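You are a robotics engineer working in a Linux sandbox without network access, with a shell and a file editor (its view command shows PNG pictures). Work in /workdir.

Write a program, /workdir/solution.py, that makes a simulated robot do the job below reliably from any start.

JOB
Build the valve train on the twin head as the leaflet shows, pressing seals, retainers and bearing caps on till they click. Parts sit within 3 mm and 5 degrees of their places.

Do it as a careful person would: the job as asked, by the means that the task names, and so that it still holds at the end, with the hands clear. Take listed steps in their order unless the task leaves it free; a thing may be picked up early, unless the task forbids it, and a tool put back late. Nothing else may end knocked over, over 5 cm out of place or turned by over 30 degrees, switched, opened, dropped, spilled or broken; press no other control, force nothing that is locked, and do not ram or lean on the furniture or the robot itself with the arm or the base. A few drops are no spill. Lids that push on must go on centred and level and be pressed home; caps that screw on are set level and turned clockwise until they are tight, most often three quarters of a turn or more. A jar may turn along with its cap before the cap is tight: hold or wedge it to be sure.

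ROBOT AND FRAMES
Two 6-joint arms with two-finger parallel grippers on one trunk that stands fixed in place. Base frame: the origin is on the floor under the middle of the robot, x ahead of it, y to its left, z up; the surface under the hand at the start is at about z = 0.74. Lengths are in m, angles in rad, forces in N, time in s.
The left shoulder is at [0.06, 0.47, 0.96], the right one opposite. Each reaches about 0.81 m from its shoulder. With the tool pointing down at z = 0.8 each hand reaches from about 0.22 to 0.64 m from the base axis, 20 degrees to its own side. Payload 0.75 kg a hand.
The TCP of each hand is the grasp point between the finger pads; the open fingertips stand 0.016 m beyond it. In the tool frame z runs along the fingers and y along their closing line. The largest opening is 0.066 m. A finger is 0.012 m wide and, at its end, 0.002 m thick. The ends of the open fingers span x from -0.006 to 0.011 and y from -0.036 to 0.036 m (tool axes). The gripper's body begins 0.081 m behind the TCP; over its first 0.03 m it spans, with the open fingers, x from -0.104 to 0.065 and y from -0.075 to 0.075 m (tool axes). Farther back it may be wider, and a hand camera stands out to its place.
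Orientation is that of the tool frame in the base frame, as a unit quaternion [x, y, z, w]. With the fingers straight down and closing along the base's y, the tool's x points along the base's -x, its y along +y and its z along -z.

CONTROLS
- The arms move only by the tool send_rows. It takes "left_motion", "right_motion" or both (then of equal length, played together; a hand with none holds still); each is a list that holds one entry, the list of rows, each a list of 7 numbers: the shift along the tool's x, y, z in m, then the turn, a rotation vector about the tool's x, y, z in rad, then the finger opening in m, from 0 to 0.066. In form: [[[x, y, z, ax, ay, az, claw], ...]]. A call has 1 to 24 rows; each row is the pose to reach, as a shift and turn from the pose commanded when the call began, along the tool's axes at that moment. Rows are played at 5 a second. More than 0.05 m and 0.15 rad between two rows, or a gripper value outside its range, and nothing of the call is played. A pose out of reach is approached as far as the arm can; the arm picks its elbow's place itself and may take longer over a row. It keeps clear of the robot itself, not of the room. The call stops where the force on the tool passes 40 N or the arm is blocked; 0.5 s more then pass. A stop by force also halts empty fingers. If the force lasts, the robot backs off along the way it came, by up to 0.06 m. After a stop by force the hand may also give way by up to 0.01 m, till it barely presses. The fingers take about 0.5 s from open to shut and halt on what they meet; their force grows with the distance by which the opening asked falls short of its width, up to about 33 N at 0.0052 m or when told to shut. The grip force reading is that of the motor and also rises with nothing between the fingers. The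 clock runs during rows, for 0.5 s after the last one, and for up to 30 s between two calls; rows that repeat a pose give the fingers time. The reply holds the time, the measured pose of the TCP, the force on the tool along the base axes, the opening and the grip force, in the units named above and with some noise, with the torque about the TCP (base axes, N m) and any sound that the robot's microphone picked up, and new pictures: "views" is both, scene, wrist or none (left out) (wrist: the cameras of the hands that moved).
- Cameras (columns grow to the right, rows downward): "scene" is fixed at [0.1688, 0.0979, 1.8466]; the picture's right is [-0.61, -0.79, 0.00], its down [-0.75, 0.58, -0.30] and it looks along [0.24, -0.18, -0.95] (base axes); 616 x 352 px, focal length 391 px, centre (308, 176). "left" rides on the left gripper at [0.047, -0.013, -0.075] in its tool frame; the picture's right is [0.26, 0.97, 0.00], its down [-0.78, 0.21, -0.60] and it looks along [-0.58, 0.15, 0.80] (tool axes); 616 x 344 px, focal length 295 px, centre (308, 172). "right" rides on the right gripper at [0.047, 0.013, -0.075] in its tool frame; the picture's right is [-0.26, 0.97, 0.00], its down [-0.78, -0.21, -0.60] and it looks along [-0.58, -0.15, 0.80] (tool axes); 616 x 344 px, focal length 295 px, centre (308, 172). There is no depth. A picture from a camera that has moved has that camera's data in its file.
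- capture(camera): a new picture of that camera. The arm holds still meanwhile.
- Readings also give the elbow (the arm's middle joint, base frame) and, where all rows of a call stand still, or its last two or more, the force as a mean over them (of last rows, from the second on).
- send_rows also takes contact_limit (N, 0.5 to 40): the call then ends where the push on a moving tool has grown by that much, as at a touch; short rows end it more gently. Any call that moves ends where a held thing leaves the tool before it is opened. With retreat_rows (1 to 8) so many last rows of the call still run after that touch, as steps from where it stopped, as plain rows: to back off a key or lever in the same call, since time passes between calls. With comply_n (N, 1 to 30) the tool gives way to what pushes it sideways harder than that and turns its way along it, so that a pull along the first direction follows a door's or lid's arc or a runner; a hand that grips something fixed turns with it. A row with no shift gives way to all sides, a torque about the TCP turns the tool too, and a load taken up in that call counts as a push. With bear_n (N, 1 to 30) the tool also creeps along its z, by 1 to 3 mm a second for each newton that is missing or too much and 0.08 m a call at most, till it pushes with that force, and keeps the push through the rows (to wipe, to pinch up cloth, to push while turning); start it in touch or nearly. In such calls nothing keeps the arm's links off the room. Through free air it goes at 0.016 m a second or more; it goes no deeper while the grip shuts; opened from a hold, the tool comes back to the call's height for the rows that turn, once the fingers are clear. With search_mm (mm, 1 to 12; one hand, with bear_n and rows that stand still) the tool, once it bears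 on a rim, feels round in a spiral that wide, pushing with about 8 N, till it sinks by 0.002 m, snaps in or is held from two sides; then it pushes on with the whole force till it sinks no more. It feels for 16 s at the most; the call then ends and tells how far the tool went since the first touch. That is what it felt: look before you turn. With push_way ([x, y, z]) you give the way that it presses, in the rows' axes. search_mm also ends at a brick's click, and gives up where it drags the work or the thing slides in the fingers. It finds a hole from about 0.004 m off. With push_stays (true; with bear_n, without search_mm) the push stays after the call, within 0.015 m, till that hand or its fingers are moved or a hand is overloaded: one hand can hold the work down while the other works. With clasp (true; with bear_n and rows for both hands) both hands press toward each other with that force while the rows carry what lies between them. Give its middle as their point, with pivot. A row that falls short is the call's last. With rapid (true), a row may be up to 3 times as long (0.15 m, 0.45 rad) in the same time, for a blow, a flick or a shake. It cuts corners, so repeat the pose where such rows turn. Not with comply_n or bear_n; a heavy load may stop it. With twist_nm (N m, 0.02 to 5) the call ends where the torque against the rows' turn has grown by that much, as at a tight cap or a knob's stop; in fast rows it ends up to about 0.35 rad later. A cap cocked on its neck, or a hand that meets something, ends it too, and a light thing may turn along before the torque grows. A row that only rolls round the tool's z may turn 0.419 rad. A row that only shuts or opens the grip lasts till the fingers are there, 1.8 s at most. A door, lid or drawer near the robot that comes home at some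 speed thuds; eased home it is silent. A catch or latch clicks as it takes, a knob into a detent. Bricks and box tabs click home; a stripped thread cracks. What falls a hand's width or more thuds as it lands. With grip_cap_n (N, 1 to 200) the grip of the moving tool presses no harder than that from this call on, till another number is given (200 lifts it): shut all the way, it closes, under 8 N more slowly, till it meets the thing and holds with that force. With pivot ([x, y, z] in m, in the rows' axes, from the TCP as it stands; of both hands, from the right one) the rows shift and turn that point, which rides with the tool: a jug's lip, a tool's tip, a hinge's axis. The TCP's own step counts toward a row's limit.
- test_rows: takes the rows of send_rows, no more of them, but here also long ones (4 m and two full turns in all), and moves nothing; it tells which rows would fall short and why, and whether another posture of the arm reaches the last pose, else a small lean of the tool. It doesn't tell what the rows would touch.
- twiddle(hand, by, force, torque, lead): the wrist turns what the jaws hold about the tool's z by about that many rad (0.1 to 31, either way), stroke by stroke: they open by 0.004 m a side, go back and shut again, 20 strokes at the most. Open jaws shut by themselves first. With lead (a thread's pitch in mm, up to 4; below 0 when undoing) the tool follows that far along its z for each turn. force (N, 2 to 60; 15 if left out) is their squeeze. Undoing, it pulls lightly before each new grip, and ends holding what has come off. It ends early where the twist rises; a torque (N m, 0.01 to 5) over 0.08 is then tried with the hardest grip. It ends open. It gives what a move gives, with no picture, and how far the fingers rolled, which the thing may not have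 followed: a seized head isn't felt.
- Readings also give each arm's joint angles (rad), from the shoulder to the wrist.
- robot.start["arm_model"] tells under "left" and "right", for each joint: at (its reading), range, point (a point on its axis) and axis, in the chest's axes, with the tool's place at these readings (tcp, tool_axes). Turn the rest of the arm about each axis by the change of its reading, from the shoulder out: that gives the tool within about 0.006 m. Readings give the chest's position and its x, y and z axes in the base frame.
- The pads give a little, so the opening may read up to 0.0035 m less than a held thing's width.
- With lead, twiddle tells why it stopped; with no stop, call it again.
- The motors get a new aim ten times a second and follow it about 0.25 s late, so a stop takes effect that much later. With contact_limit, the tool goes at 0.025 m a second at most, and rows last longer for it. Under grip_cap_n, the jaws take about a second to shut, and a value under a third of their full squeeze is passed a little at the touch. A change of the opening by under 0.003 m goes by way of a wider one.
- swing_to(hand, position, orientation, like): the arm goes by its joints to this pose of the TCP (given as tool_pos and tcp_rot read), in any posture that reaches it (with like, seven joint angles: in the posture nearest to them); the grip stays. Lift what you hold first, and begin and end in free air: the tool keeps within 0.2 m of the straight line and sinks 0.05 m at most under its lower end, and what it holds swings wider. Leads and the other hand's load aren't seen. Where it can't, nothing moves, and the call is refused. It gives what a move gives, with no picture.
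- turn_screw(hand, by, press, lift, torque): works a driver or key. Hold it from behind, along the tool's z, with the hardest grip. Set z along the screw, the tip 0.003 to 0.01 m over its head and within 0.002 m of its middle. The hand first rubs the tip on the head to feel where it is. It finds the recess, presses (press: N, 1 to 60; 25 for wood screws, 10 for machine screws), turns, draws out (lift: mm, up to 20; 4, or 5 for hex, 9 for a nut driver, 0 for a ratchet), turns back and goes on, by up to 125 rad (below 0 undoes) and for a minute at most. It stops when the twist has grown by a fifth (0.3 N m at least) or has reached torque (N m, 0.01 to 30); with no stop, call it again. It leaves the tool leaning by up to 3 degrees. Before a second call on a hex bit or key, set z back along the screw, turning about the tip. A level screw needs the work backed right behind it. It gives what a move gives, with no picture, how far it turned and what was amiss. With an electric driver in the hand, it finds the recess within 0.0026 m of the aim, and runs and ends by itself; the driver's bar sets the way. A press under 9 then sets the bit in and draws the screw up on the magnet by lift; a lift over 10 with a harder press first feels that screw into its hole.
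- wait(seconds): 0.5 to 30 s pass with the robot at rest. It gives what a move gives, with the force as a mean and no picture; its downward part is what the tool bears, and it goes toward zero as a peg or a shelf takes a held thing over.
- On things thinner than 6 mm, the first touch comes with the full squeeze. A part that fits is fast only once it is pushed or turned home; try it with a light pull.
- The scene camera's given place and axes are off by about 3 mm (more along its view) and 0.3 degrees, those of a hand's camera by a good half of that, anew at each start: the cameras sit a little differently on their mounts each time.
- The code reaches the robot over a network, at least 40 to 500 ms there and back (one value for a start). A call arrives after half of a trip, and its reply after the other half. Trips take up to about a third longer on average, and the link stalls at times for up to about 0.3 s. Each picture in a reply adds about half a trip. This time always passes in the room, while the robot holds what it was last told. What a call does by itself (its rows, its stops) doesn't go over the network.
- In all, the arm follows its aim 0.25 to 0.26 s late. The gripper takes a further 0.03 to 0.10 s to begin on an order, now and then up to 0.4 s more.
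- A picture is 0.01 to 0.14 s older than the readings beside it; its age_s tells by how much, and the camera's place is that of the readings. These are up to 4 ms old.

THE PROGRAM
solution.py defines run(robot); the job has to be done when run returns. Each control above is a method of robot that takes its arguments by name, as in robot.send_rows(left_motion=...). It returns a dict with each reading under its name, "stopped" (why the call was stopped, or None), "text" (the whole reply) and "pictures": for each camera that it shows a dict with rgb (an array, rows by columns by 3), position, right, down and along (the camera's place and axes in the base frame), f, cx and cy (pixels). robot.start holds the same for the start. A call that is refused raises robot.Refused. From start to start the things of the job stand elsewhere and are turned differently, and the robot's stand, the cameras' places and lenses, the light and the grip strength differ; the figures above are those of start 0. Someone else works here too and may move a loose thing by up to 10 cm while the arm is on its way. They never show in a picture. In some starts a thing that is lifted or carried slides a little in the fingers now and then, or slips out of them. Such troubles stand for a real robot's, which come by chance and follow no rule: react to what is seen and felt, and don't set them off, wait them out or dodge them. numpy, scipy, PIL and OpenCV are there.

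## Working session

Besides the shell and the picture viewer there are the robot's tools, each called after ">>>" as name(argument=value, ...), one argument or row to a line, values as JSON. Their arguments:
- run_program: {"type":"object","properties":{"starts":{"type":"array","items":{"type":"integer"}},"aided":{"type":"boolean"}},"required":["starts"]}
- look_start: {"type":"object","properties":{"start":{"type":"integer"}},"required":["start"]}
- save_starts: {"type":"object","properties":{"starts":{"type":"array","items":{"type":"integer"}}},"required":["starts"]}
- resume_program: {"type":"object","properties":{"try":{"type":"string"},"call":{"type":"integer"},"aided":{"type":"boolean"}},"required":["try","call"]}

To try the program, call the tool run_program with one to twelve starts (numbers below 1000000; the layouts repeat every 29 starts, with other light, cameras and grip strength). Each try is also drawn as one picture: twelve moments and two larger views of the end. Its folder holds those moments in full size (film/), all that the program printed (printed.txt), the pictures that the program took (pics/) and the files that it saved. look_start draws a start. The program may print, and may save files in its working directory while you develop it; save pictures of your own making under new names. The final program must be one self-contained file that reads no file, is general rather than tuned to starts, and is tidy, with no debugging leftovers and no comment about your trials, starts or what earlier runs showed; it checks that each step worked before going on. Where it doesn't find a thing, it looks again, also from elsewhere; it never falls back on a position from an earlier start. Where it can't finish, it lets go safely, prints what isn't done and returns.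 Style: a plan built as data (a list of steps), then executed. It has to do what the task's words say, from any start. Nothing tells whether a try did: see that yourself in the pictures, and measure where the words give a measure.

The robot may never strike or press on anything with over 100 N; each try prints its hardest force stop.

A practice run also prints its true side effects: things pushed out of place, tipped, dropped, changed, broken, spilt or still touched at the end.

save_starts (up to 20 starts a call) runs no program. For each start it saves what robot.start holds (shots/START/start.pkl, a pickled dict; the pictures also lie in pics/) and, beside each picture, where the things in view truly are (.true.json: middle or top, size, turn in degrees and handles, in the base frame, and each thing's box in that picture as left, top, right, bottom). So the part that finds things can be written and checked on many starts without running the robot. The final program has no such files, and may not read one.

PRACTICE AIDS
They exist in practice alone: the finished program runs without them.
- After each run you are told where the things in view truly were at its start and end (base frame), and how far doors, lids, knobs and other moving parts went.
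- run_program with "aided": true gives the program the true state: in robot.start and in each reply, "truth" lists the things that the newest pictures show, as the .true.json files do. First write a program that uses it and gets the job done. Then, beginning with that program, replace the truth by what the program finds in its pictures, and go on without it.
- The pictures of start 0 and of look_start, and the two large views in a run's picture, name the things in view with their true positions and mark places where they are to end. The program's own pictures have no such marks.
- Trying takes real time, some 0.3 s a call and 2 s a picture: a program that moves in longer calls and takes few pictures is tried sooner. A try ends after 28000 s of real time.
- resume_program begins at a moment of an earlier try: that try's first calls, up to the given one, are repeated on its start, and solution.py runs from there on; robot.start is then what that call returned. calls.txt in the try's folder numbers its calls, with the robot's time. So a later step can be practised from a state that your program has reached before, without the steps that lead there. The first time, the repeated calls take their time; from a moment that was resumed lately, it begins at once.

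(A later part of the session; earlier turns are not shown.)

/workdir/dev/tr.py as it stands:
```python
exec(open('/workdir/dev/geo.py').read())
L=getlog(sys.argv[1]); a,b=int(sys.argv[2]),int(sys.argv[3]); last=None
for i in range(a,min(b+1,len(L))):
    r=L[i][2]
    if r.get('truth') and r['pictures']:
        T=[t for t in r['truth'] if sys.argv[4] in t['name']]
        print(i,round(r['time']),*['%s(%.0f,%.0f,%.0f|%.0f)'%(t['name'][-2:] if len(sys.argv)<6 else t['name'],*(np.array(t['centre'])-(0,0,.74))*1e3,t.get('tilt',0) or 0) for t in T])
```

```bash
cd /workdir && export OMP_NUM_THREADS=1; for s in 26 34 19 20 27 22 30; do echo "-- $s"; awk '/== camshaft/{f=1} /== bearing/{f=0} f' runs/021_start$s/notes.txt | grep -E 'swing|release|confirm|!' | sed -E 's/ +/ /g' | cut -c1-150;  python dev/tr.py 021_start$s 400 2000 camshaft x | tail -1; done; grep -h 'stopped in' runs/021_start19/notes.txt | cut -c1-150
```

```text
-- 26
[501 841s] release -1.69 -1.5 -4.69 4.69
[505 847s] confirm 0.53 342.33 1.73 42.01 [[-0.7 -1.3 -0.2] [-1.9 -1.3 2.1]]
532 894 camshaft(425,-106,123|0) camshaft rest(440,-418,15|0)
-- 34
[525 1057s] release 1.24 -1.5 -4.01 4.01
[529 1064s] confirm 0.54 331.74 0.63 43.47 [[-0.5 -0.3 0. ] [-1.3 -0.3 1.2]]
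566 1133 camshaft(425,-105,123|0)
-- 19
[537 819s] swing -18.0 -96.17 [ 0.3 -1.1 1.2] [ 0.2 -0.4 1.5]
[543 826s] swing 18.0 -60.17 [ 1.2 0.3 -0.2] [ 0.1 -1.8 -8.4]
[550 835s] swing 9.24 0.48 [ 1. -0.5 0.5] [-5. -4.8 0.2]
[553 838s] swing -9.24 9.24 [0.6 0. 0.4] [-3.7 -2.9 -0.3]
[561 848s] swing -18.0 -90.86 [-0.3 -1. 0.2] [-4.6 -3.1 0.1]
[568 856s] swing 18.0 -82.1 [-0.8 2.2 0.4] [-2.6 -6.8 -0.1]
[577 868s] swing -18.0 -84.59 [-2. -0.5 -2.5] [ 3.3 2. 12.4]
[584 876s] ! stopped in row 2 (right hand): the force on the tool passed its limit at 41 N (the readings are from after the stop); the commanded pose 
[584 876s] swing 18.0 -48.59 [-0.6 3.5 -3.6] [-2.3 -1.7 6.9]
[593 887s] swing -18.0 -58.61 [-1.5 -1.1 -3.8] [ 5.8 4. 13. ]
[600 895s] swing 18.0 -22.61 [-0.8 -3.3 -6.9] [-13.8 -11.3 26.2]
[609 907s] swing -18.0 -63.05 [-2.5 0.1 -0.5] [10.9 8.1 7.5]
[616 916s] swing 18.0 -27.05 [-2.5 1.8 -3.7] [-17.7 -23.3 19. ]
[625 927s] swing -17.78 -53.55 [-1.7 -0.7 -1.9] [5.8 1.7 8.9]
[632 935s] swing 17.78 -17.78 [-1.7 -1.2 -6.2] [-14. -15.3 23.5]
[641 946s] swing -15.92 -49.61 [-0.4 1.2 0.2] [-3.5 -3.6 2.4]
[648 954s] swing 15.92 -15.92 [-1.8 2.3 -2.7] [-15.2 -19.5 12.3]
[650 956s] release 5.61 3.34 15.92 -27.11
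[655 963s] confirm 0.65 430.73 4.08 42.89 [[-0.5 0.1 5.2] [-2.1 0.2 2. ]]
[657 972s] confirm 0.53 303.23 0.9 43.03 [[-1.5 1.9 9. ] [-1. 2. 1.9]]
688 1026 camshaft(425,-104,125|66)
-- 20
[478 825s] swing 18.0 164.61 [0.8 0.4 1.5] [-1.5 -3.3 2.1]
[481 828s] swing -7.2 139.41 [1. 0.5 1.5] [-6.5 -6.3 -0.7]
[488 837s] swing 18.0 141.43 [0.5 0.3 1.3] [-1.3 -2.9 2.2]
[494 845s] swing -7.2 116.23 [-0.4 -1.1 -0.6] [-5.7 -5.4 1.6]
[501 854s] swing 18.0 119.33 [ 0.4 0.3 -0.1] [ 0.8 -0.2 3. ]
[508 863s] swing -7.2 94.13 [-0.8 -1. -2.7] [-2.3 -5.3 10. ]
[514 870s] swing 18.0 112.52 [ 1.1 0.5 -0.5] [0.7 0.7 2.5]
[521 879s] swing -7.2 87.32 [-0.7 -1.5 -3.5] [ 1.6 2.4 13.3]
[528 888s] swing 18.0 117.77 [ 0.6 0.6 -0.8] [-1.9 -1.9 2. ]
[535 897s] swing -12.6 92.57 [-0.5 -1.4 -3.9] [-0.7 0. 13.3]
[542 906s] swing 18.0 123.1 [0.6 1.1 0.9] [-4. -4.4 0.7]
[549 916s] swing -12.6 92.5 [-0.4 -1. -1.6] [1.7 0.6 7.2]
[557 942s] confirm 0.6 367.17 0.65 42.69 [[-0.8 -0.9 0.6] [-2.4 -0.9 3.6]]
603 1026 camshaft(425,-4,123|23)
-- 27
[561 854s] release -1.15 -1.5 -4.65 4.65
[565 859s] confirm 0.53 335.37 1.59 41.86 [[-0.8 -1.2 0.4] [-2. -1.2 2.3]]
603 933 camshaft(475,-56,123|1)
-- 22
[513 998s] release 1.82 -1.5 10.74 -10.74
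[517 1004s] confirm 0.58 359.52 0.54 42.5 [[-0.5 0.2 -0.1] [-1.7 0.2 1.6]]
543 1053 camshaft(425,-104,123|0)
-- 30
[505 834s] swing 6.02 12.04 [-1.1 0.2 1.7] [2.9 3.3 0.4]
[508 838s] swing -0.0 6.02 [-0.3 1.3 1.8] [ -9.3 -11.1 -0.3]
[514 844s] swing 4.97 9.93 [-0.3 0.5 0.9] [-1.2 -1.1 2. ]
[517 847s] swing -0.0 4.97 [0.4 0.8 1.2] [ -9.1 -10. 0.5]
[519 849s] release -1.95 -1.5 -0.0 3.94
[523 856s] confirm 0.62 391.99 1.47 42.05 [[-0.2 -1.1 -0.3] [-2.1 -1. 2.1]]
555 910 camshaft(425,-56,123|3)
[31 96s]   ! stopped in row 5 (right hand): it sank and bears again, or is held from two sides; the commanded pose is now the measured one the right t
[492 752s]   ! stopped in row 5 (left hand): it sank and bears again, or is held from two sides; the commanded pose is now the measured one the left t
[584 876s]   ! stopped in row 2 (right hand): the force on the tool passed its limit at 41 N (the readings are from after the stop); the commanded pos
```

```bash
cd /workdir && export OMP_NUM_THREADS=1 && grep -E '==|ASTRAY|stock tappet|spot' runs/021_start44/notes.txt | awk '/== cam housing/{f=1} f' | cut -c1-150; grep 'stock' runs/021_start44/notes.txt | head -7;  python dev/tr.py 021_start44 0 2000 tappet | awk '{$1="";$2="";print}' | tr ' ' '\n' | grep -v '^$' | awk '!s[$0]++' | head -30 | tr '\n' ' '
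```

```text
[423 763s] == cam housing right cost 1.73 tilt 20.0 0.67(358,-351,24|1) to [ 0.   0.  81.5]
[424 766s] spot 0.67(358,-351,24|1) -> 0.89(358,-351,24|0)
[450 806s] == tappet left cost 1.43 tilt 4.0 0.74(285,143,12|1) to [-63.   0.  86.]
[452 814s] spot 0.74(285,143,12|1) -> 0.82(281,142,12|0)
[471 840s] == tappet left cost 1.78 tilt 13.0 0.82(490,496,12|1) to [-21.   0.  86.]
[472 844s] spot 0.82(490,496,12|1) -> 0.82(490,493,11|0)
[491 872s] == tappet left cost 2.74 tilt 20.0 0.61(581,435,15|16) to [21.  0. 86.]
[492 876s] spot 0.61(581,435,15|16) -> 0.66(581,431,13|13)
[510 902s] == tappet right cost 22.1 tilt -128.0 0.59(579,-376,11|179) to [ 34.  -42.3  75.5]
[512 913s] spot 0.59(579,-376,11|179) -> 0.28(579,-374,12|177)
[512 913s] ASTRAY it is not where it was seen
[513 918s] spot 0.59(579,-376,11|179) -> 0.98(581,-376,9|178)
[513 918s] == tappet right cost 22.95 tilt 140.0 0.98(581,-376,9|178) to [ 58.  -41.7  75.6]
[514 926s] spot 0.98(581,-376,9|178) -> 1.11(578,-374,8|179)
[527 946s] == tappet right cost 3.4 tilt -43.0 1.11(580,-405,15|90) to [ 37.  -16.5  74. ]
[529 958s] spot 1.11(580,-405,15|90) -> 0.34(582,-412,16|91)
[529 958s] ASTRAY it is not where it was seen
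[530 963s] spot 1.11(580,-405,15|90) -> 0.17(576,-409,12|0)
[532 970s] spot 1.11(580,-405,15|90) -> 0.17(575,-409,12|0)
[534 977s] spot 1.11(580,-405,15|90) -> 0.16(574,-414,12|0)
[547 1011s] stock tappet 0.28(581,-414,12|0)
[547 1011s] == tappet right cost 1.49 tilt 4.0 0.28(581,-414,12|0) to [63.  0. 86.]
[548 1026s] spot 0.28(581,-414,12|0) -> 0.15(582,-413,11|0)
[548 1026s] ASTRAY it is not where it was seen
[549 1028s] spot 0.28(581,-414,12|0) -> 0.22(581,-414,12|0)
[551 1034s] spot 0.28(581,-414,12|0) -> 0.16(465,-398,17|0)
[553 1043s] spot 0.28(581,-414,12|0) -> 0.16(465,-398,17|0)
[566 1077s] stock tappet 0.18(576,-409,11|0)
[566 1077s] == tappet right cost 1.63 tilt 4.0 0.18(576,-409,11|0) to [63.  0. 86.]
[567 1092s] spot 0.18(576,-409,11|0) -> 0.14(575,-412,11|1)
[567 1092s] ASTRAY it is not where it was seen
[568 1095s] spot 0.18(576,-409,11|0) -> 0.23(511,-378,11|0)
[570 1102s] spot 0.18(576,-409,11|0) -> 0.22(509,-378,12|1)
[572 1110s] spot 0.18(576,-409,11|0) -> 0.24(508,-378,7|4)
[585 1146s] stock tappet 0.24(574,-410,13|4)
[585 1146s] == tappet right cost 2.03 tilt 4.0 0.24(574,-410,13|4) to [63.  0. 86.]
[586 1160s] spot 0.24(574,-410,13|4) -> 0.07(576,-412,11|20)
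[586 1160s] ASTRAY it is not where it was seen
[587 1164s] spot 0.24(574,-410,13|4) -> 0.22(575,-410,12|0)
[589 1171s] spot 0.24(574,-410,13|4) -> 0.17(575,-410,12|5)
[591 1180s] spot 0.24(574,-410,13|4) -> 0.20(574,-412,13|7)
[604 1214s] stock tappet 0.21(576,-411,12|0)
[604 1214s] == tappet right cost 1.8 tilt 4.0 0.21(576,-411,12|0) to [63.  0. 86.]
[605 1232s] spot 0.21(576,-411,12|0) -> 0.21(582,-408,12|1)
[605 1232s] ASTRAY it is not where it was seen
[606 1236s] spot 0.21(576,-411,12|0) -> 0.23(511,-380,12|0)
[608 1243s] spot 0.21(576,-411,12|0) -> 0.20(509,-377,12|1)
[610 1252s] spot 0.21(576,-411,12|0) -> 0.17(510,-377,12|0)
[14 33s] stock cam housing 0.73(359,-351,24|0)
[14 33s] stock camshaft 0.62(515,-290,19|4)
[14 33s] stock valve spring 0.74(362,117,17|0) 0.73(592,120,17|0) 0.69(588,-87,17|0) 0.62(311,389,23|1)
[14 33s] stock stem seal 0.88(564,294,12|0) 0.84(524,262,12|0) 0.81(300,-34,6|0) 0.70(369,37,6|0)
[14 33s] stock spring retainer 0.80(526,222,11|0) 0.62(321,298,9|15) 0.61(659,173,5|0) 0.53(501,170,7|31)
[14 33s] stock bearing cap 0.54(318,-120,9|0) 0.53(582,-237,10|0)
[14 33s] stock tappet 0.84(491,495,12|0) 0.79(355,-37,11|1) 0.69(286,141,12|0) 0.64(579,434,15|12)
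et(585,430,15|13) et(285,141,12|0) et(496,492,12|0) et(357,-39,12|0) et(585,430,15|14) et(581,-406,97|82) et(579,-378,12|180) et(474,66,135|1) et(474,64,126|0) et(474,63,99|2) et(472,21,133|1) et(472,19,125|1) et(474,63,98|0) et(475,22,98|0) et(470,-19,134|1) et(474,-19,122|2) et(475,-21,98|0) et(475,21,98|0) et(580,-414,74|94) et(581,-414,15|90) 
```

```bash
cd /workdir && ls && wc -l src/*.py && cat mk.sh && ls runs | tail -20
```

```text
dev
mk.sh
mkx.sh
old
pics
runs
shots
solution.py
src
start0
v
   112 src/a_base.py
   369 src/b_edges.py
    49 src/b_hand.py
   291 src/c_things.py
   235 src/d_arm.py
   303 src/e_space.py
    82 src/f_head.py
   101 src/g_world.py
   333 src/h_find.py
   202 src/i_place.py
   424 src/j_carry.py
    60 src/k_plan.py
  2561 total
#!/bin/sh
cd /workdir
if [ "$1" = final ]; then cat src/*.py | grep -v '^ *\(note\|mark\)(' > solution.py
else cat src/*.py dev/x3.py $1 > solution.py; echo 'run=spied(run)' >> solution.py; fi
python -c "import solution"; date
020_start18
020_start19
020_start20
020_start22
020_start24
020_start25
020_start26
020_start27
020_start33
020_start35
020_start43
020_start44
021_start19
021_start20
021_start22
021_start26
021_start27
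021_start30
021_start34
021_start44
```

```bash
cd /workdir && cat src/j_carry.py
```

```text
# ---------------------------------------------------------------- carrying one part

def in_axes(weight, r):
    """A weight matrix given in the axes r, in base axes."""
    both = np.kron(np.eye(2), r)
    return both @ weight @ both.T


def tilt_of(tool):
    return -math.asin(tool.r[2, 0])


class Carry:
    """One move in the doing: takes the part, then seats it or sets it down."""

    STEP = 4.5 * MM
    LEAN = 18 * DEG

    def __init__(self, place, move):
        self.place, self.world, self.move = place, place.world, move
        self.arm, self.part, self.grip, self.kind = move.arm, move.part, move.grip, move.part.kind
        self.head = self.world.head
        self.held, self.last_held, self.falls = None, move.source, []
        # How far a camshaft's lobes are turned about its axis in the hand, and how far the hand is to lean about it.
        self.roll = self.lean = 0.0
        self.from_afar = self.kind.large or self.world.on_head(self.part)
        turns = (0.4, 0.4, 0.15) if self.kind.large else (1, 1, 2 if self.kind.round else 0.6)
        self.slack = np.r_[SLACK[:3], np.array(turns) * DEG]

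    def do(self):
        if not self.approach():
            return
        try:
            self.take()
            if self.move.seat:
                self.seat()
            else:
                self.set_down(self.move.target)
        except Mishap:
            self.withdraw()
            raise
        if self.move.seat:
            self.confirm()

    # ---- picking up

    @property
    def grasp(self):
        return self.grip.grasp(self.part.pose)

    def hover(self):
        above = (self.grasp @ Pose((8 * MM, 0, -45 * MM))).shifted((0.06 if self.kind.large else 0.02) * EZ)
        self.arm.claw = OPEN
        self.place.park(but=self.arm)
        self.place.travel(self.arm, above, look=True)

    def approach(self):
        """Looks at the part again. Returns whether the move still suits the way it lies."""
        part, source = self.part, self.move.source
        part.pose = source
        if self.from_afar:
            self.place.seek(part)
        else:
            self.hover()
            seen = self.place.spot(part, [self.arm.look()], 0.02)
            if seen.score < SURE:
                self.fail_grip("it is not where it was seen")
            part.pose, part.score = seen.pose, seen.score
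        part.pose = part.like(source)
        change = part.pose.step_from(source)
        note("change", change / U6)
        if part not in self.world.parts or norm(change[:3]) > 15 * MM or norm(change[3:]) > 15 * DEG:
            return False
        for other in self.world.parts:
            if other is not part and norm(other.middle - part.middle) < 0.07 and norm(change[:2]) < 6 * MM:
                other.pose = other.pose.shifted(change[:3] * (1, 1, 0))
        return finger_room([self.grasp], self.grip.opening, self.world.obstacles(without=part))[0] > -2 * MM

    def sight_source(self, distance):
        """Sees from close by just where the part lies."""
        part, view = self.part, self.arm.look()
        guesses = [part.pose.shifted(shift) for shift in around(distance, EX, EY)]
        prior = spread(2, 0.7 + 3 * (part.lean > 4 * DEG), 2, 0.8)
        fit = fit_closely(self.kind, view, guesses, prior, distance, self.world.bodies(without=part))
        note("mouth", fit.share, fit.count, likeness(self.kind, view, fit.pose)[0], fit.pose.step_from(part.pose) / U6)
        mark(view, self.kind, fit.pose)
        if fit.share < 0.25:
            self.fail_grip("it has gone from under the fingers")
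        part.pose, self.roll = fit.pose, fit.roll

    def take(self):
        arm, part, kind, grip = self.arm, self.part, self.kind, self.grip
        if self.from_afar:
            self.hover()
            self.sight_source(4 * MM)
        top = part.pose(kind.corners)[:, 2].max()
        rise = np.clip(top + 4 * MM - self.grasp(lowest_tip(self.grasp))[2], 8 * MM, 22 * MM)
        arm.claw = grip.opening
        arm.run(arm.straight(self.grasp.shifted(rise * EZ)), rest=1, look=True)
        self.sight_source(3 * MM)
        goal = self.grasp
        arm.run(arm.straight(goal.shifted(2.5 * MM * EZ), step=8 * MM))
        if arm.settle(goal, PAD) > 3 * MM:
            self.fail_grip("the fingers met something on their way down")
        note("at", arm.miss(goal, PAD) / MM, arm.force)
        arm.grip(0)
        note("shut", arm.gap / MM, arm.miss(goal, PAD) / MM)
        if not self.gripping:
            self.world.phantoms += [(kind, part.middle)] * (arm.gap < 5 * MM)
            self.fail_grip("the fingers did not close on it")
        held, pad = arm.pose.inv @ part.pose, grip.tool(PAD)
        across = held.r @ about_z(grip.azimuth) @ EY
        self.held = held.nudged(np.r_[0, -held(pad)[1], 0, turn_of(turn_between(across, EY))], held(pad))
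        for _ in range(3):
            if kind.large and burden(arm, arm.pose) > LIFTABLE + 0.01 and not self.world.on_head(part):
                self.haul()
        self.rise()

    def haul(self):
        """Drags a part that lies too far out to be lifted nearer to the shoulder, by a straight way that is free."""
        arm, here, bodies = self.arm, self.arm.pose, self.world.obstacles(without=self.part)
        points, ends = np.vstack([self.load, both_fingers(arm.gap)[::3]]), [here]
        for heading in HEADINGS:
            tools = [here.shifted(about_z(heading) @ EX * way) for way in np.arange(0, 0.25, 0.01)]
            room = np.minimum(clearance(np.array([tool(points) for tool in tools]), 0, bodies), body_room(arm, tools, bodies))
            free = (room >= min(room[0] - 1 * MM, 8 * MM)) & [strain(arm, tool) < NO_WAY for tool in tools]
            ends += tools[:np.append(free, False).argmin()]
        end = min(ends, key=lambda tool: max(burden(arm, tool), LIFTABLE) + 0.03 * norm(tool.p - here.p))
        arm.anchor()
        arm.run(arm.straight(end.shifted(-1 * MM * EZ), step=0.01))
        note("haul", (end.p - here.p) / MM, burden(arm, here) / MM, burden(arm, arm.pose) / MM, arm.miss(end, PAD) / MM, arm.force)
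        self.check_grip()
        self.part.pose = self.move.source = arm.pose @ self.held

    def fail_grip(self, why):
        self.world.failed_grips.append(self.grasp)
        raise Astray(why)

    @property
    def gripping(self):
        return self.arm.claw == 0 and abs(self.arm.gap - self.grip.width + 1 * MM) < 3 * MM

    def check_grip(self):
        if not self.gripping:
            raise Astray("it has slipped out of the fingers")
        self.last_held = self.arm.pose @ self.held

    @property
    def load(self):
        return self.held(self.kind.lattice)

    def rise(self):
        """Goes straight up till the fingers, and what they hold, are clear of what stands below."""
        arm = self.arm
        points = arm.pose(self.load if self.held and self.gripping else lowest_tip(arm.pose)[None])
        tops = [pose(np.array(shape.bounds))[:, 2].max() for shape, pose in self.world.bodies(without=self.part)
                if shape.distance(pose.inv(points)).min() < 0.03]
        tops += [] if self.held else [self.part.pose(self.kind.corners)[:, 2].max() - 10 * MM]
        height = max(max(tops, default=0) + 15 * MM, HEADROOM) - points[:, 2].min()
        arm.run(arm.straight(arm.pose.shifted(max(height, 10 * MM) * EZ), step=15 * MM))

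    def carry_to(self, tool):
        self.check_grip()
        try:
            self.place.travel(self.arm, tool, self.load, self.part, look=True)
        finally:
            self.check_grip()

    def withdraw(self):
        """After a mishap: puts back what is still held, and takes the open hand out of the way."""
        arm = self.arm
        for _ in range(2):
            if self.held and self.gripping:
                with suppress(Mishap):
                    self.rise()
                    return self.set_down(self.move.source)
        if self.held:
            self.world.dropped.add(self.kind)
            first, last = (self.landed(pose) for pose in (self.last_held, arm.pose @ self.held))
            self.falls = [first, last] if norm((first.p - last.p)[:2]) > 0.07 else [last]
            self.part.pose = last
        self.held = None
        arm.grip(max(self.grip.parting, arm.gap + 4 * MM))
        self.rise()
        arm.grip(OPEN)

    def landed(self, pose, heading=None, lean=0.0):
        """The pose in which the part would rest below this one."""
        x, y, _ = pose(self.kind.middle)
        return resting(self.kind, x, y, pose.yaw if heading is None else heading, lean, float(self.world.floor(x, y)))

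    # ---- putting down

    def sight_part(self, view, distance):
        """Sees how the part sits in the fingers, where it may have slid or turned."""
        tool = self.arm.pose
        sigma = np.r_[np.array([3, 0.5, 3]) * MM, np.array([1, 6, 1]) * DEG]
        prior, guess = in_axes(np.diag(sigma ** -2.0), tool.r), tool @ self.held
        slips = [np.r_[shift, 0, 0, 0] for shift in around(1.5 * distance, tool.r[:, 0], tool.r[:, 2])]
        slips += [np.r_[0, 0, 0, angle * DEG * tool.r[:, 1]] for angle in (-5, 5, -11, 11, -19, 19, -28, 28)]
        guesses = [guess.nudged(slip, tool(PAD)) for slip in slips]
        fit = fit_closely(self.kind, view, guesses, prior, distance, pivot=tool(PAD))
        note("hold", fit.share, fit.count, (tool.inv @ fit.pose @ guess.inv @ tool @ Pose(PAD)).step_from(Pose(PAD)) / U6)
        mark(view, self.kind, fit.pose)
        if fit.share > 0.25:
            self.held, self.roll = tool.inv @ fit.pose, fit.roll
        return fit.share > 0.25

    def tool_to_rest(self, target):
        """The tool's pose that brings the part down at the target, turned rightly if the arm can do that."""
        tool = target @ self.held.inv
        if strain(self.arm, tool) == NO_WAY or not -48 * DEG < tilt_of(tool) < 55 * DEG:
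            tool = target @ self.grip.tool
            tool = tool.shifted((target(self.kind.corners)[:, 2].min() - tool(self.load)[:, 2].min()) * EZ)
        return over_table(tool, self.grip.opening)

    def set_down(self, target):
        arm, kind = self.arm, self.kind
        self.carry_to(self.tool_to_rest(target).shifted(0.06 * EZ))
        self.sight_part(arm.look(), 4 * MM)
        goal = self.tool_to_rest(target)
        arm.run(arm.straight(goal.shifted(6 * MM * EZ)))
        self.check_grip()
        arm.run(arm.straight(goal.shifted(-2 * MM * EZ), step=3 * MM))
        note("set", -arm.miss(goal, PAD) / MM, arm.force)
        self.part.pose = target
        if not kind.large:
            lean = round(self.part.lean / (math.pi / 2)) * math.pi / 2
            heading = math.atan2(target.r[1, 2], target.r[0, 2]) if lean == math.pi / 2 else None
            self.part.pose = self.landed(target, heading, lean)
        self.let_go(self.grip.opening)
        self.rise()

    def let_go(self, opening):
        self.arm.ease()
        self.held = None
        self.arm.grip(opening)

    # ---- seating

    @property
    def target(self):
        """Where the part belongs, by the latest sight of the head."""
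        return self.head @ self.world.head.inv @ self.move.target @ Pose(r=about_x(self.lean))

    def lean_toward(self, angle):
        for share in (1, 0.7, 0.4, 0):
            self.lean = share * np.clip(angle, -self.LEAN, self.LEAN)
            if all(strain(self.arm, self.tool_for(height)) < NO_WAY for height in (0, 0.04)):
                break

    def tool_for(self, height):
        return (self.target @ self.held.inv).shifted(height * EZ)

    @property
    def height(self):
        return (self.arm.pose @ self.held).p[2] - self.target.p[2]

    @property
    def offside(self):
        """How far the part's foot is beside its seat, at whichever end is worse."""
        half = np.zeros(3) if self.kind.round else 0.4 * self.kind.size * (1, 1, 0)
        return np.linalg.norm(self.arm.miss(self.tool_for(0), self.held([half, -half]))[:, :2], axis=1).max()

    @property
    def lowest(self):
        """The height down to which the fingers can take the part."""
        tool = self.tool_for(0)
        return max(self.kind.floor + 0.5 * MM - tool(lowest_tip(tool))[2] + self.target.p[2], -1.5 * MM)

    @property
    def is_in(self):
        return self.height < self.kind.home or (self.kind.click and self.arm.clicked)

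    def sight(self, distance):
        """Sees the part in the fingers, and where the head stands as this arm, in this posture, reckons."""
        arm, view = self.arm, self.arm.look()
        self.check_grip()
        if not self.sight_part(view, distance):
            raise Mishap("it is not clear how it sits in the fingers")
        self.head = fit_head(view, self.world, self.head, self.move.seat, distance, [(self.kind.shape, arm.pose @ self.held)])
        self.lean_toward(-self.roll)
        tool = self.tool_for(max(self.lowest, 0))
        if (not -12 * DEG < tilt_of(tool) < max(self.grip.tilt, 25 * DEG) + 10 * DEG or strain(arm, tool) == NO_WAY
                or self.lowest > self.kind.home - 1 * MM):
            raise Mishap("it has shifted too far in the fingers")

    def centre(self, height):
        """Brings the part's foot exactly over its seat, sinking no lower than the height."""
        for _ in range(4):
            note("centre", self.height / MM, -self.arm.miss(self.tool_for(0), self.held.p)[:2] / MM, self.offside / MM)
            if self.offside > 0.6 * MM:
                self.arm.steer(self.tool_for(max(self.height - 0.5 * MM, height)), self.held.p, self.slack * (1, 1, 2, 1, 1, 1))

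    def lower(self, end):
        """Lowers the part step by step to a height over its seat, or till something holds it up or turns it aside."""
        arm, stalls, unloaded = self.arm, 0, math.inf
        while self.height > end + 0.8 * MM and stalls < 2 and not (self.kind.click and arm.clicked):
            before, step = self.height, min(self.height - end, self.STEP)
            stopped = arm.steer(self.tool_for(before - step), self.held.p, self.slack)
            note("lower", (before - step) / MM, -arm.miss(self.tool_for(0), self.held.p) / MM, arm.force)
            self.check_grip()
            stalls = stalls + 1 if before - self.height < 0.4 * step else 0
            unloaded = min(unloaded, max(arm.force[2], 2))
            if stopped or arm.force[2] > unloaded + 9 or self.offside > 5 * MM:
                break

    def feel_round(self, width):
        """Lets the arm feel for the fit. Returns whether the part sank, and takes the seat to be where it did."""
        arm, before = self.arm, self.height
        arm.play([], rest=4, bear_n=8, search_mm=width, push_way=(arm.pose.r.T @ -EZ).tolist())
        note("felt", -arm.miss(self.tool_for(0), self.held.p) / MM, arm.force)
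        self.check_grip()
        sank = before - self.height > 1.8 * MM and self.offside < (width + 3) * MM
        if sank:
            self.held = arm.pose.inv @ self.target.shifted(self.height * EZ)
        return sank

    def insert(self, width):
        """From above the seat: takes aim and goes down as far as the fingers can. Returns whether the part is in."""
        arm, kind = self.arm, self.kind
        self.sight(4 * MM)
        arm.run(arm.straight(self.tool_for(kind.entry + 8 * MM)), rest=1, look=True)
        self.sight(2 * MM)
        if kind.entry - kind.gate > 5 * MM:
            self.centre(kind.entry + 3 * MM)
            self.lower(kind.gate + 7 * MM)
            if self.height > kind.gate + 10 * MM:
                return False
            self.sight(2 * MM)
        self.centre(kind.gate + 3 * MM)
        self.lower(self.lowest)
        for _ in range(2):
            if self.is_in or self.offside > 5 * MM or not self.feel_round(width):
                break
            self.lower(self.lowest)
        return self.is_in and self.offside < 5 * MM

    def press(self, point):
        """Presses harder bit by bit till the part clicks."""
        arm = self.arm
        for _ in range(7):
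            if arm.clicked or arm.force[2] > 26 or arm.push(point, 2.5 * MM):
                break
            note("press", arm.pose(point)[2] / MM - self.target.p[2] / MM, arm.force)

    def press_on_top(self, proud):
        """Presses with the fingertips on the top of a part that has been let go and stands so much too high."""
        arm, top = self.arm, self.target(self.kind.shape.bounds[1] * EZ)
        tip, clear = lowest_tip(arm.pose), max(proud + 8 * MM, 11 * MM)
        touch = arm.pose.shifted(top - arm.pose(tip))
        arm.run(arm.straight(arm.pose.shifted((top[2] + clear + 3 * MM - arm.pose(tip)[2]) * EZ)))
        arm.claw = min(0.55 * self.grip.width, 16 * MM)
        arm.run(arm.straight(touch.shifted(clear * EZ)), rest=2)
        for height in np.arange(-1 * MM, clear - 2 * MM, 4 * MM)[::-1]:
            if arm.steer(touch.shifted(height * EZ), tip) or arm.force[2] > 20:
                break
        self.press(tip)
        arm.ease()
        arm.run(arm.straight(arm.pose.shifted(6 * MM * EZ)))

    def swing(self, lean):
        """Leans the hand about the axis of the camshaft in its saddles."""
        self.lean_toward(lean)
        self.arm.run(self.arm.straight(self.tool_for(1 * MM)))
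        self.arm.settle(self.tool_for(0), self.held.p)
        note("swing", self.lean / DEG, self.roll / DEG, self.arm.miss(self.tool_for(0), self.held.p) / MM, self.arm.force)
        self.arm.ease()

    def turn_lobes(self):
        """Turns the camshaft in its saddles, stroke by stroke, till its lobes stand as the leaflet shows."""
        arm = self.arm
        for _ in range(8):
            wrong = wrap(self.lean + self.roll)
            if abs(wrong) < 4 * DEG:
                break
            arm.ease()
            arm.grip(self.grip.opening)
            self.swing(wrong / 2)
            arm.grip(0)
            self.roll = wrong - self.lean
            self.swing(-self.roll)
            self.check_grip()
            self.sight_part(arm.look(anew=True), 2 * MM)

    def seat(self):
        arm, kind = self.arm, self.kind
        for width in (3, 4):
            self.lean_toward(-self.roll)
            self.carry_to(self.tool_for(kind.entry + 22 * MM))
            arm.clicked = False
            if self.insert(width):
                break
            arm.ease()
            self.rise()
        else:
            self.world.failed_grips.append(self.tool_for(0))
            raise Mishap("it does not go into its seat")
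        if kind.click and self.lowest <= 0:
            self.press(self.held.p)
        if kind is CAMSHAFT:
            self.turn_lobes()
        proud, cocked = self.height, kind is TAPPET and self.height > self.lowest + 1.5 * MM
        note("release", proud / MM, self.lowest / MM, self.lean / DEG, self.roll / DEG)
        self.part.pose = self.world.head @ self.move.seat
        self.let_go(self.grip.parting)
        if cocked:
            self.press_on_top(proud)
        for _ in range(2):
            if kind.click and not arm.clicked:
                self.press_on_top(proud)
        self.rise()

    def confirm(self):
        """Books the part as seated if it has clicked and not come off since or, if it has no catch, shows in its seat."""
        arm, kind, seat = self.arm, self.kind, self.move.seat
        arm.claw = OPEN
        if kind.click and arm.clicked:
            self.world.book_seated(self.part, seat)
        elif kind.click or not self.place.check_seated(self.part, seat):
            self.world.dropped.add(kind)
            raise Astray("it is not home in its seat")
```

```bash
cd /workdir && cat src/k_plan.py src/g_world.py
```

```text
# ---------------------------------------------------------------- the plan

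Step = namedtuple("Step", "kind words")
PLAN = [Step(SEAL, "press the four stem seals on, green side up, till they click"),
        Step(SPRING, "set the four valve springs over the stems"),
        Step(RETAINER, "press the four spring retainers on till they click"),
        Step(HOUSING, "set the cam housing on its dowels"),
        Step(TAPPET, "put the four tappets in, closed side up"),
        Step(CAMSHAFT, "lay the camshaft in, its sprocket at the label's end"),
        Step(CAP, "press the two bearing caps on till they click")]


def install(place, kind):
    """Fills all seats of a kind, looking again and trying again where need be."""
    world, searches = place.world, [place.look_closer, place.look_everywhere] * len(VARIANTS)
    for _ in range(20 + 6 * len(kind.seats)):
        if not world.free_seats(kind):
            return
        try:
            move = Planner(place.arms, world).next_move(kind) if world.loose(kind) else None
            if move:
                note("==", move.part.kind.name, move.arm.hand, "cost", move.cost, "tilt", move.grip.tilt / DEG, brief(move.part), "to", move.seat.p / MM if move.seat else move.target.p * 100)
                carry_out(place, move)
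            elif searches:
                searches.pop(0)(kind)
                place.check_lodged(kind)
            else:
                break
        except Mishap as mishap:
            print(f"{kind.name}: {mishap}")
            note("MISHAP", mishap)
    if world.free_seats(kind):
        raise Mishap(f"{len(world.free_seats(kind))} of {len(kind.seats)} seats for a {kind.name} are still empty")


def carry_out(place, move):
    carry = Carry(place, move)
    try:
        carry.do()
    except Astray as mishap:
        print(f"{move.part.kind.name}: {mishap}")
        note("ASTRAY", mishap)
        place.seek(move.part, *carry.falls)
        place.check_lodged(move.part.kind)


def run(robot):
    place, steps = Workplace(robot), list(PLAN)
    try:
        place.get_bearings()
        while steps:
            install(place, steps[0].kind)
            print("Done:", steps.pop(0).words)
    except Mishap as mishap:
        print("Giving up:", mishap)
        for step in steps:
            print("Not done:", step.words)
    place.stand_clear()


# ---------------------------------------------------------------- what is known of the table

def stand_shape():
    """The robot's own stand."""
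    shape = Shape()
    shape.box(-200, 176, -700, 700, 0, 100)
    return shape


def top_at(x, y, bodies):
    """The height of the table, or of the highest block of the level bodies on it, at these places."""
    height = np.full(np.shape(x), TABLE)
    for shape, pose in bodies:
        c, s = pose.r[:2, 0]
        u, v = c * (x - pose.p[0]) + s * (y - pose.p[1]), c * (y - pose.p[1]) - s * (x - pose.p[0])
        for low, high in shape.boxes:
            inside = (u > low[0]) & (u < high[0]) & (v > low[1]) & (v < high[1])
            height = np.where(inside, np.maximum(height, pose.p[2] + high[2]), height)
    return height


class World:
    def __init__(self):
        self.head = self.table = None
        self.fixtures = []
        self.keep_out = [(stand_shape(), level(0, 0, TABLE))]
        self.parts = []
        self.seated = []
        self.dropped = set()
        self.phantoms = []
        self.failed_grips = []

    def loose(self, kind):
        return [part for part in self.parts if part.kind is kind]

    def on_head(self, part):
        return top_at(*part.middle[:2], [(HEAD, self.head)]) > TABLE

    def belief(self, part):
        """A part's score, lowered where the eye has been deceived before and among the many edges of the head."""
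        deceived = sum(kind is part.kind and norm(place - part.middle) < 0.012 for kind, place in self.phantoms)
        on_block = self.floor(*part.middle[:2]) > TABLE + 8 * MM
        return part.score * (0.9 ** deceived if part.kind.large else 0.6 ** deceived * 0.8 ** on_block)

    def free_seats(self, kind):
        return [seat for seat in kind.seats if (kind, seat) not in self.seated]

    def seat_under(self, part):
        """The free seat in or just over which a part has lodged, if it has."""
        for seat in self.free_seats(part.kind) if part.kind in self.dropped else ():
            off = part.like(self.head @ seat).step_from(self.head @ seat)
            if norm(off[:2]) < 6 * MM and -4 * MM < off[2] < 25 * MM and norm(off[3:]) < 20 * DEG:
                return seat
        return None

    def book_seated(self, part, seat):
        self.parts.remove(part)
        self.seated.append((part.kind, seat))
        self.parts = [other for other in self.parts if self.free_seats(other.kind)]

    def assembly(self):
        """The head and what has been seated on it, in the head's frame."""
        return [(HEAD, Pose())] + [(kind.shape, seat) for kind, seat in self.seated]

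    def fixed(self):
        return self.fixtures + [(shape, self.head @ seat) for shape, seat in self.assembly() if self.head]

    def bodies(self, without=None):
        return self.fixed() + [(part.kind.shape, part.pose) for part in self.parts if part is not without]

    def obstacles(self, without=None):
        return self.keep_out + self.bodies(without)

    def floor(self, x, y):
        """The height on which something would come to lie at these places."""
        return top_at(x, y, self.fixed())

    def free_spots(self, part, away_from=None):
        """Spots spread over the mat where the part has room, the middle ones first, each with the headings that fit."""
        kind, bodies = part.kind, self.obstacles(without=part)
        grid = np.array([(x, y) for x in np.arange(0.25, 0.6, 0.015) for y in np.arange(-0.45, 0.46, 0.015)])
        along = np.linspace(-1, 1, 9) * max(kind.size[0] - kind.size[1], 0) / 2
        radius = max(kind.size[1], kind.size[2] * kind.round) / 2
        room = []
        for heading in HEADINGS[:8] if along.any() else HEADINGS[:1]:
            spine = grid[:, None] + along[:, None] * (math.cos(heading), math.sin(heading))
            points = np.concatenate([spine, np.full(spine.shape[:2] + (1,), TABLE + 3 * MM)], 2)
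            inside = np.minimum(spine - self.table[0], self.table[1] - spine).min((1, 2))
            room.append(np.minimum(clearance(points, radius, bodies), inside - radius - 0.03))
        room = np.resize(room, (len(HEADINGS), len(grid))).T
        worth = np.minimum(room.max(1), 0.03) - 0.02 * abs(grid[:, 1])
        shunned = 0.14 + kind.size[0] / 2 if away_from else 0.04 * (part.lean < UPRIGHT)
        worth[(room.max(1) < 12 * MM) | (np.linalg.norm(grid - (away_from or part).middle[:2], axis=1) < shunned)] = -1
        spots = []
        while len(spots) < 24 and worth.max() > -1:
            i = worth.argmax()
            spots.append((*grid[i], HEADINGS[room[i] >= 12 * MM]))
            worth[np.linalg.norm(grid - grid[i], axis=1) < 0.09] = -1
        return spots
```

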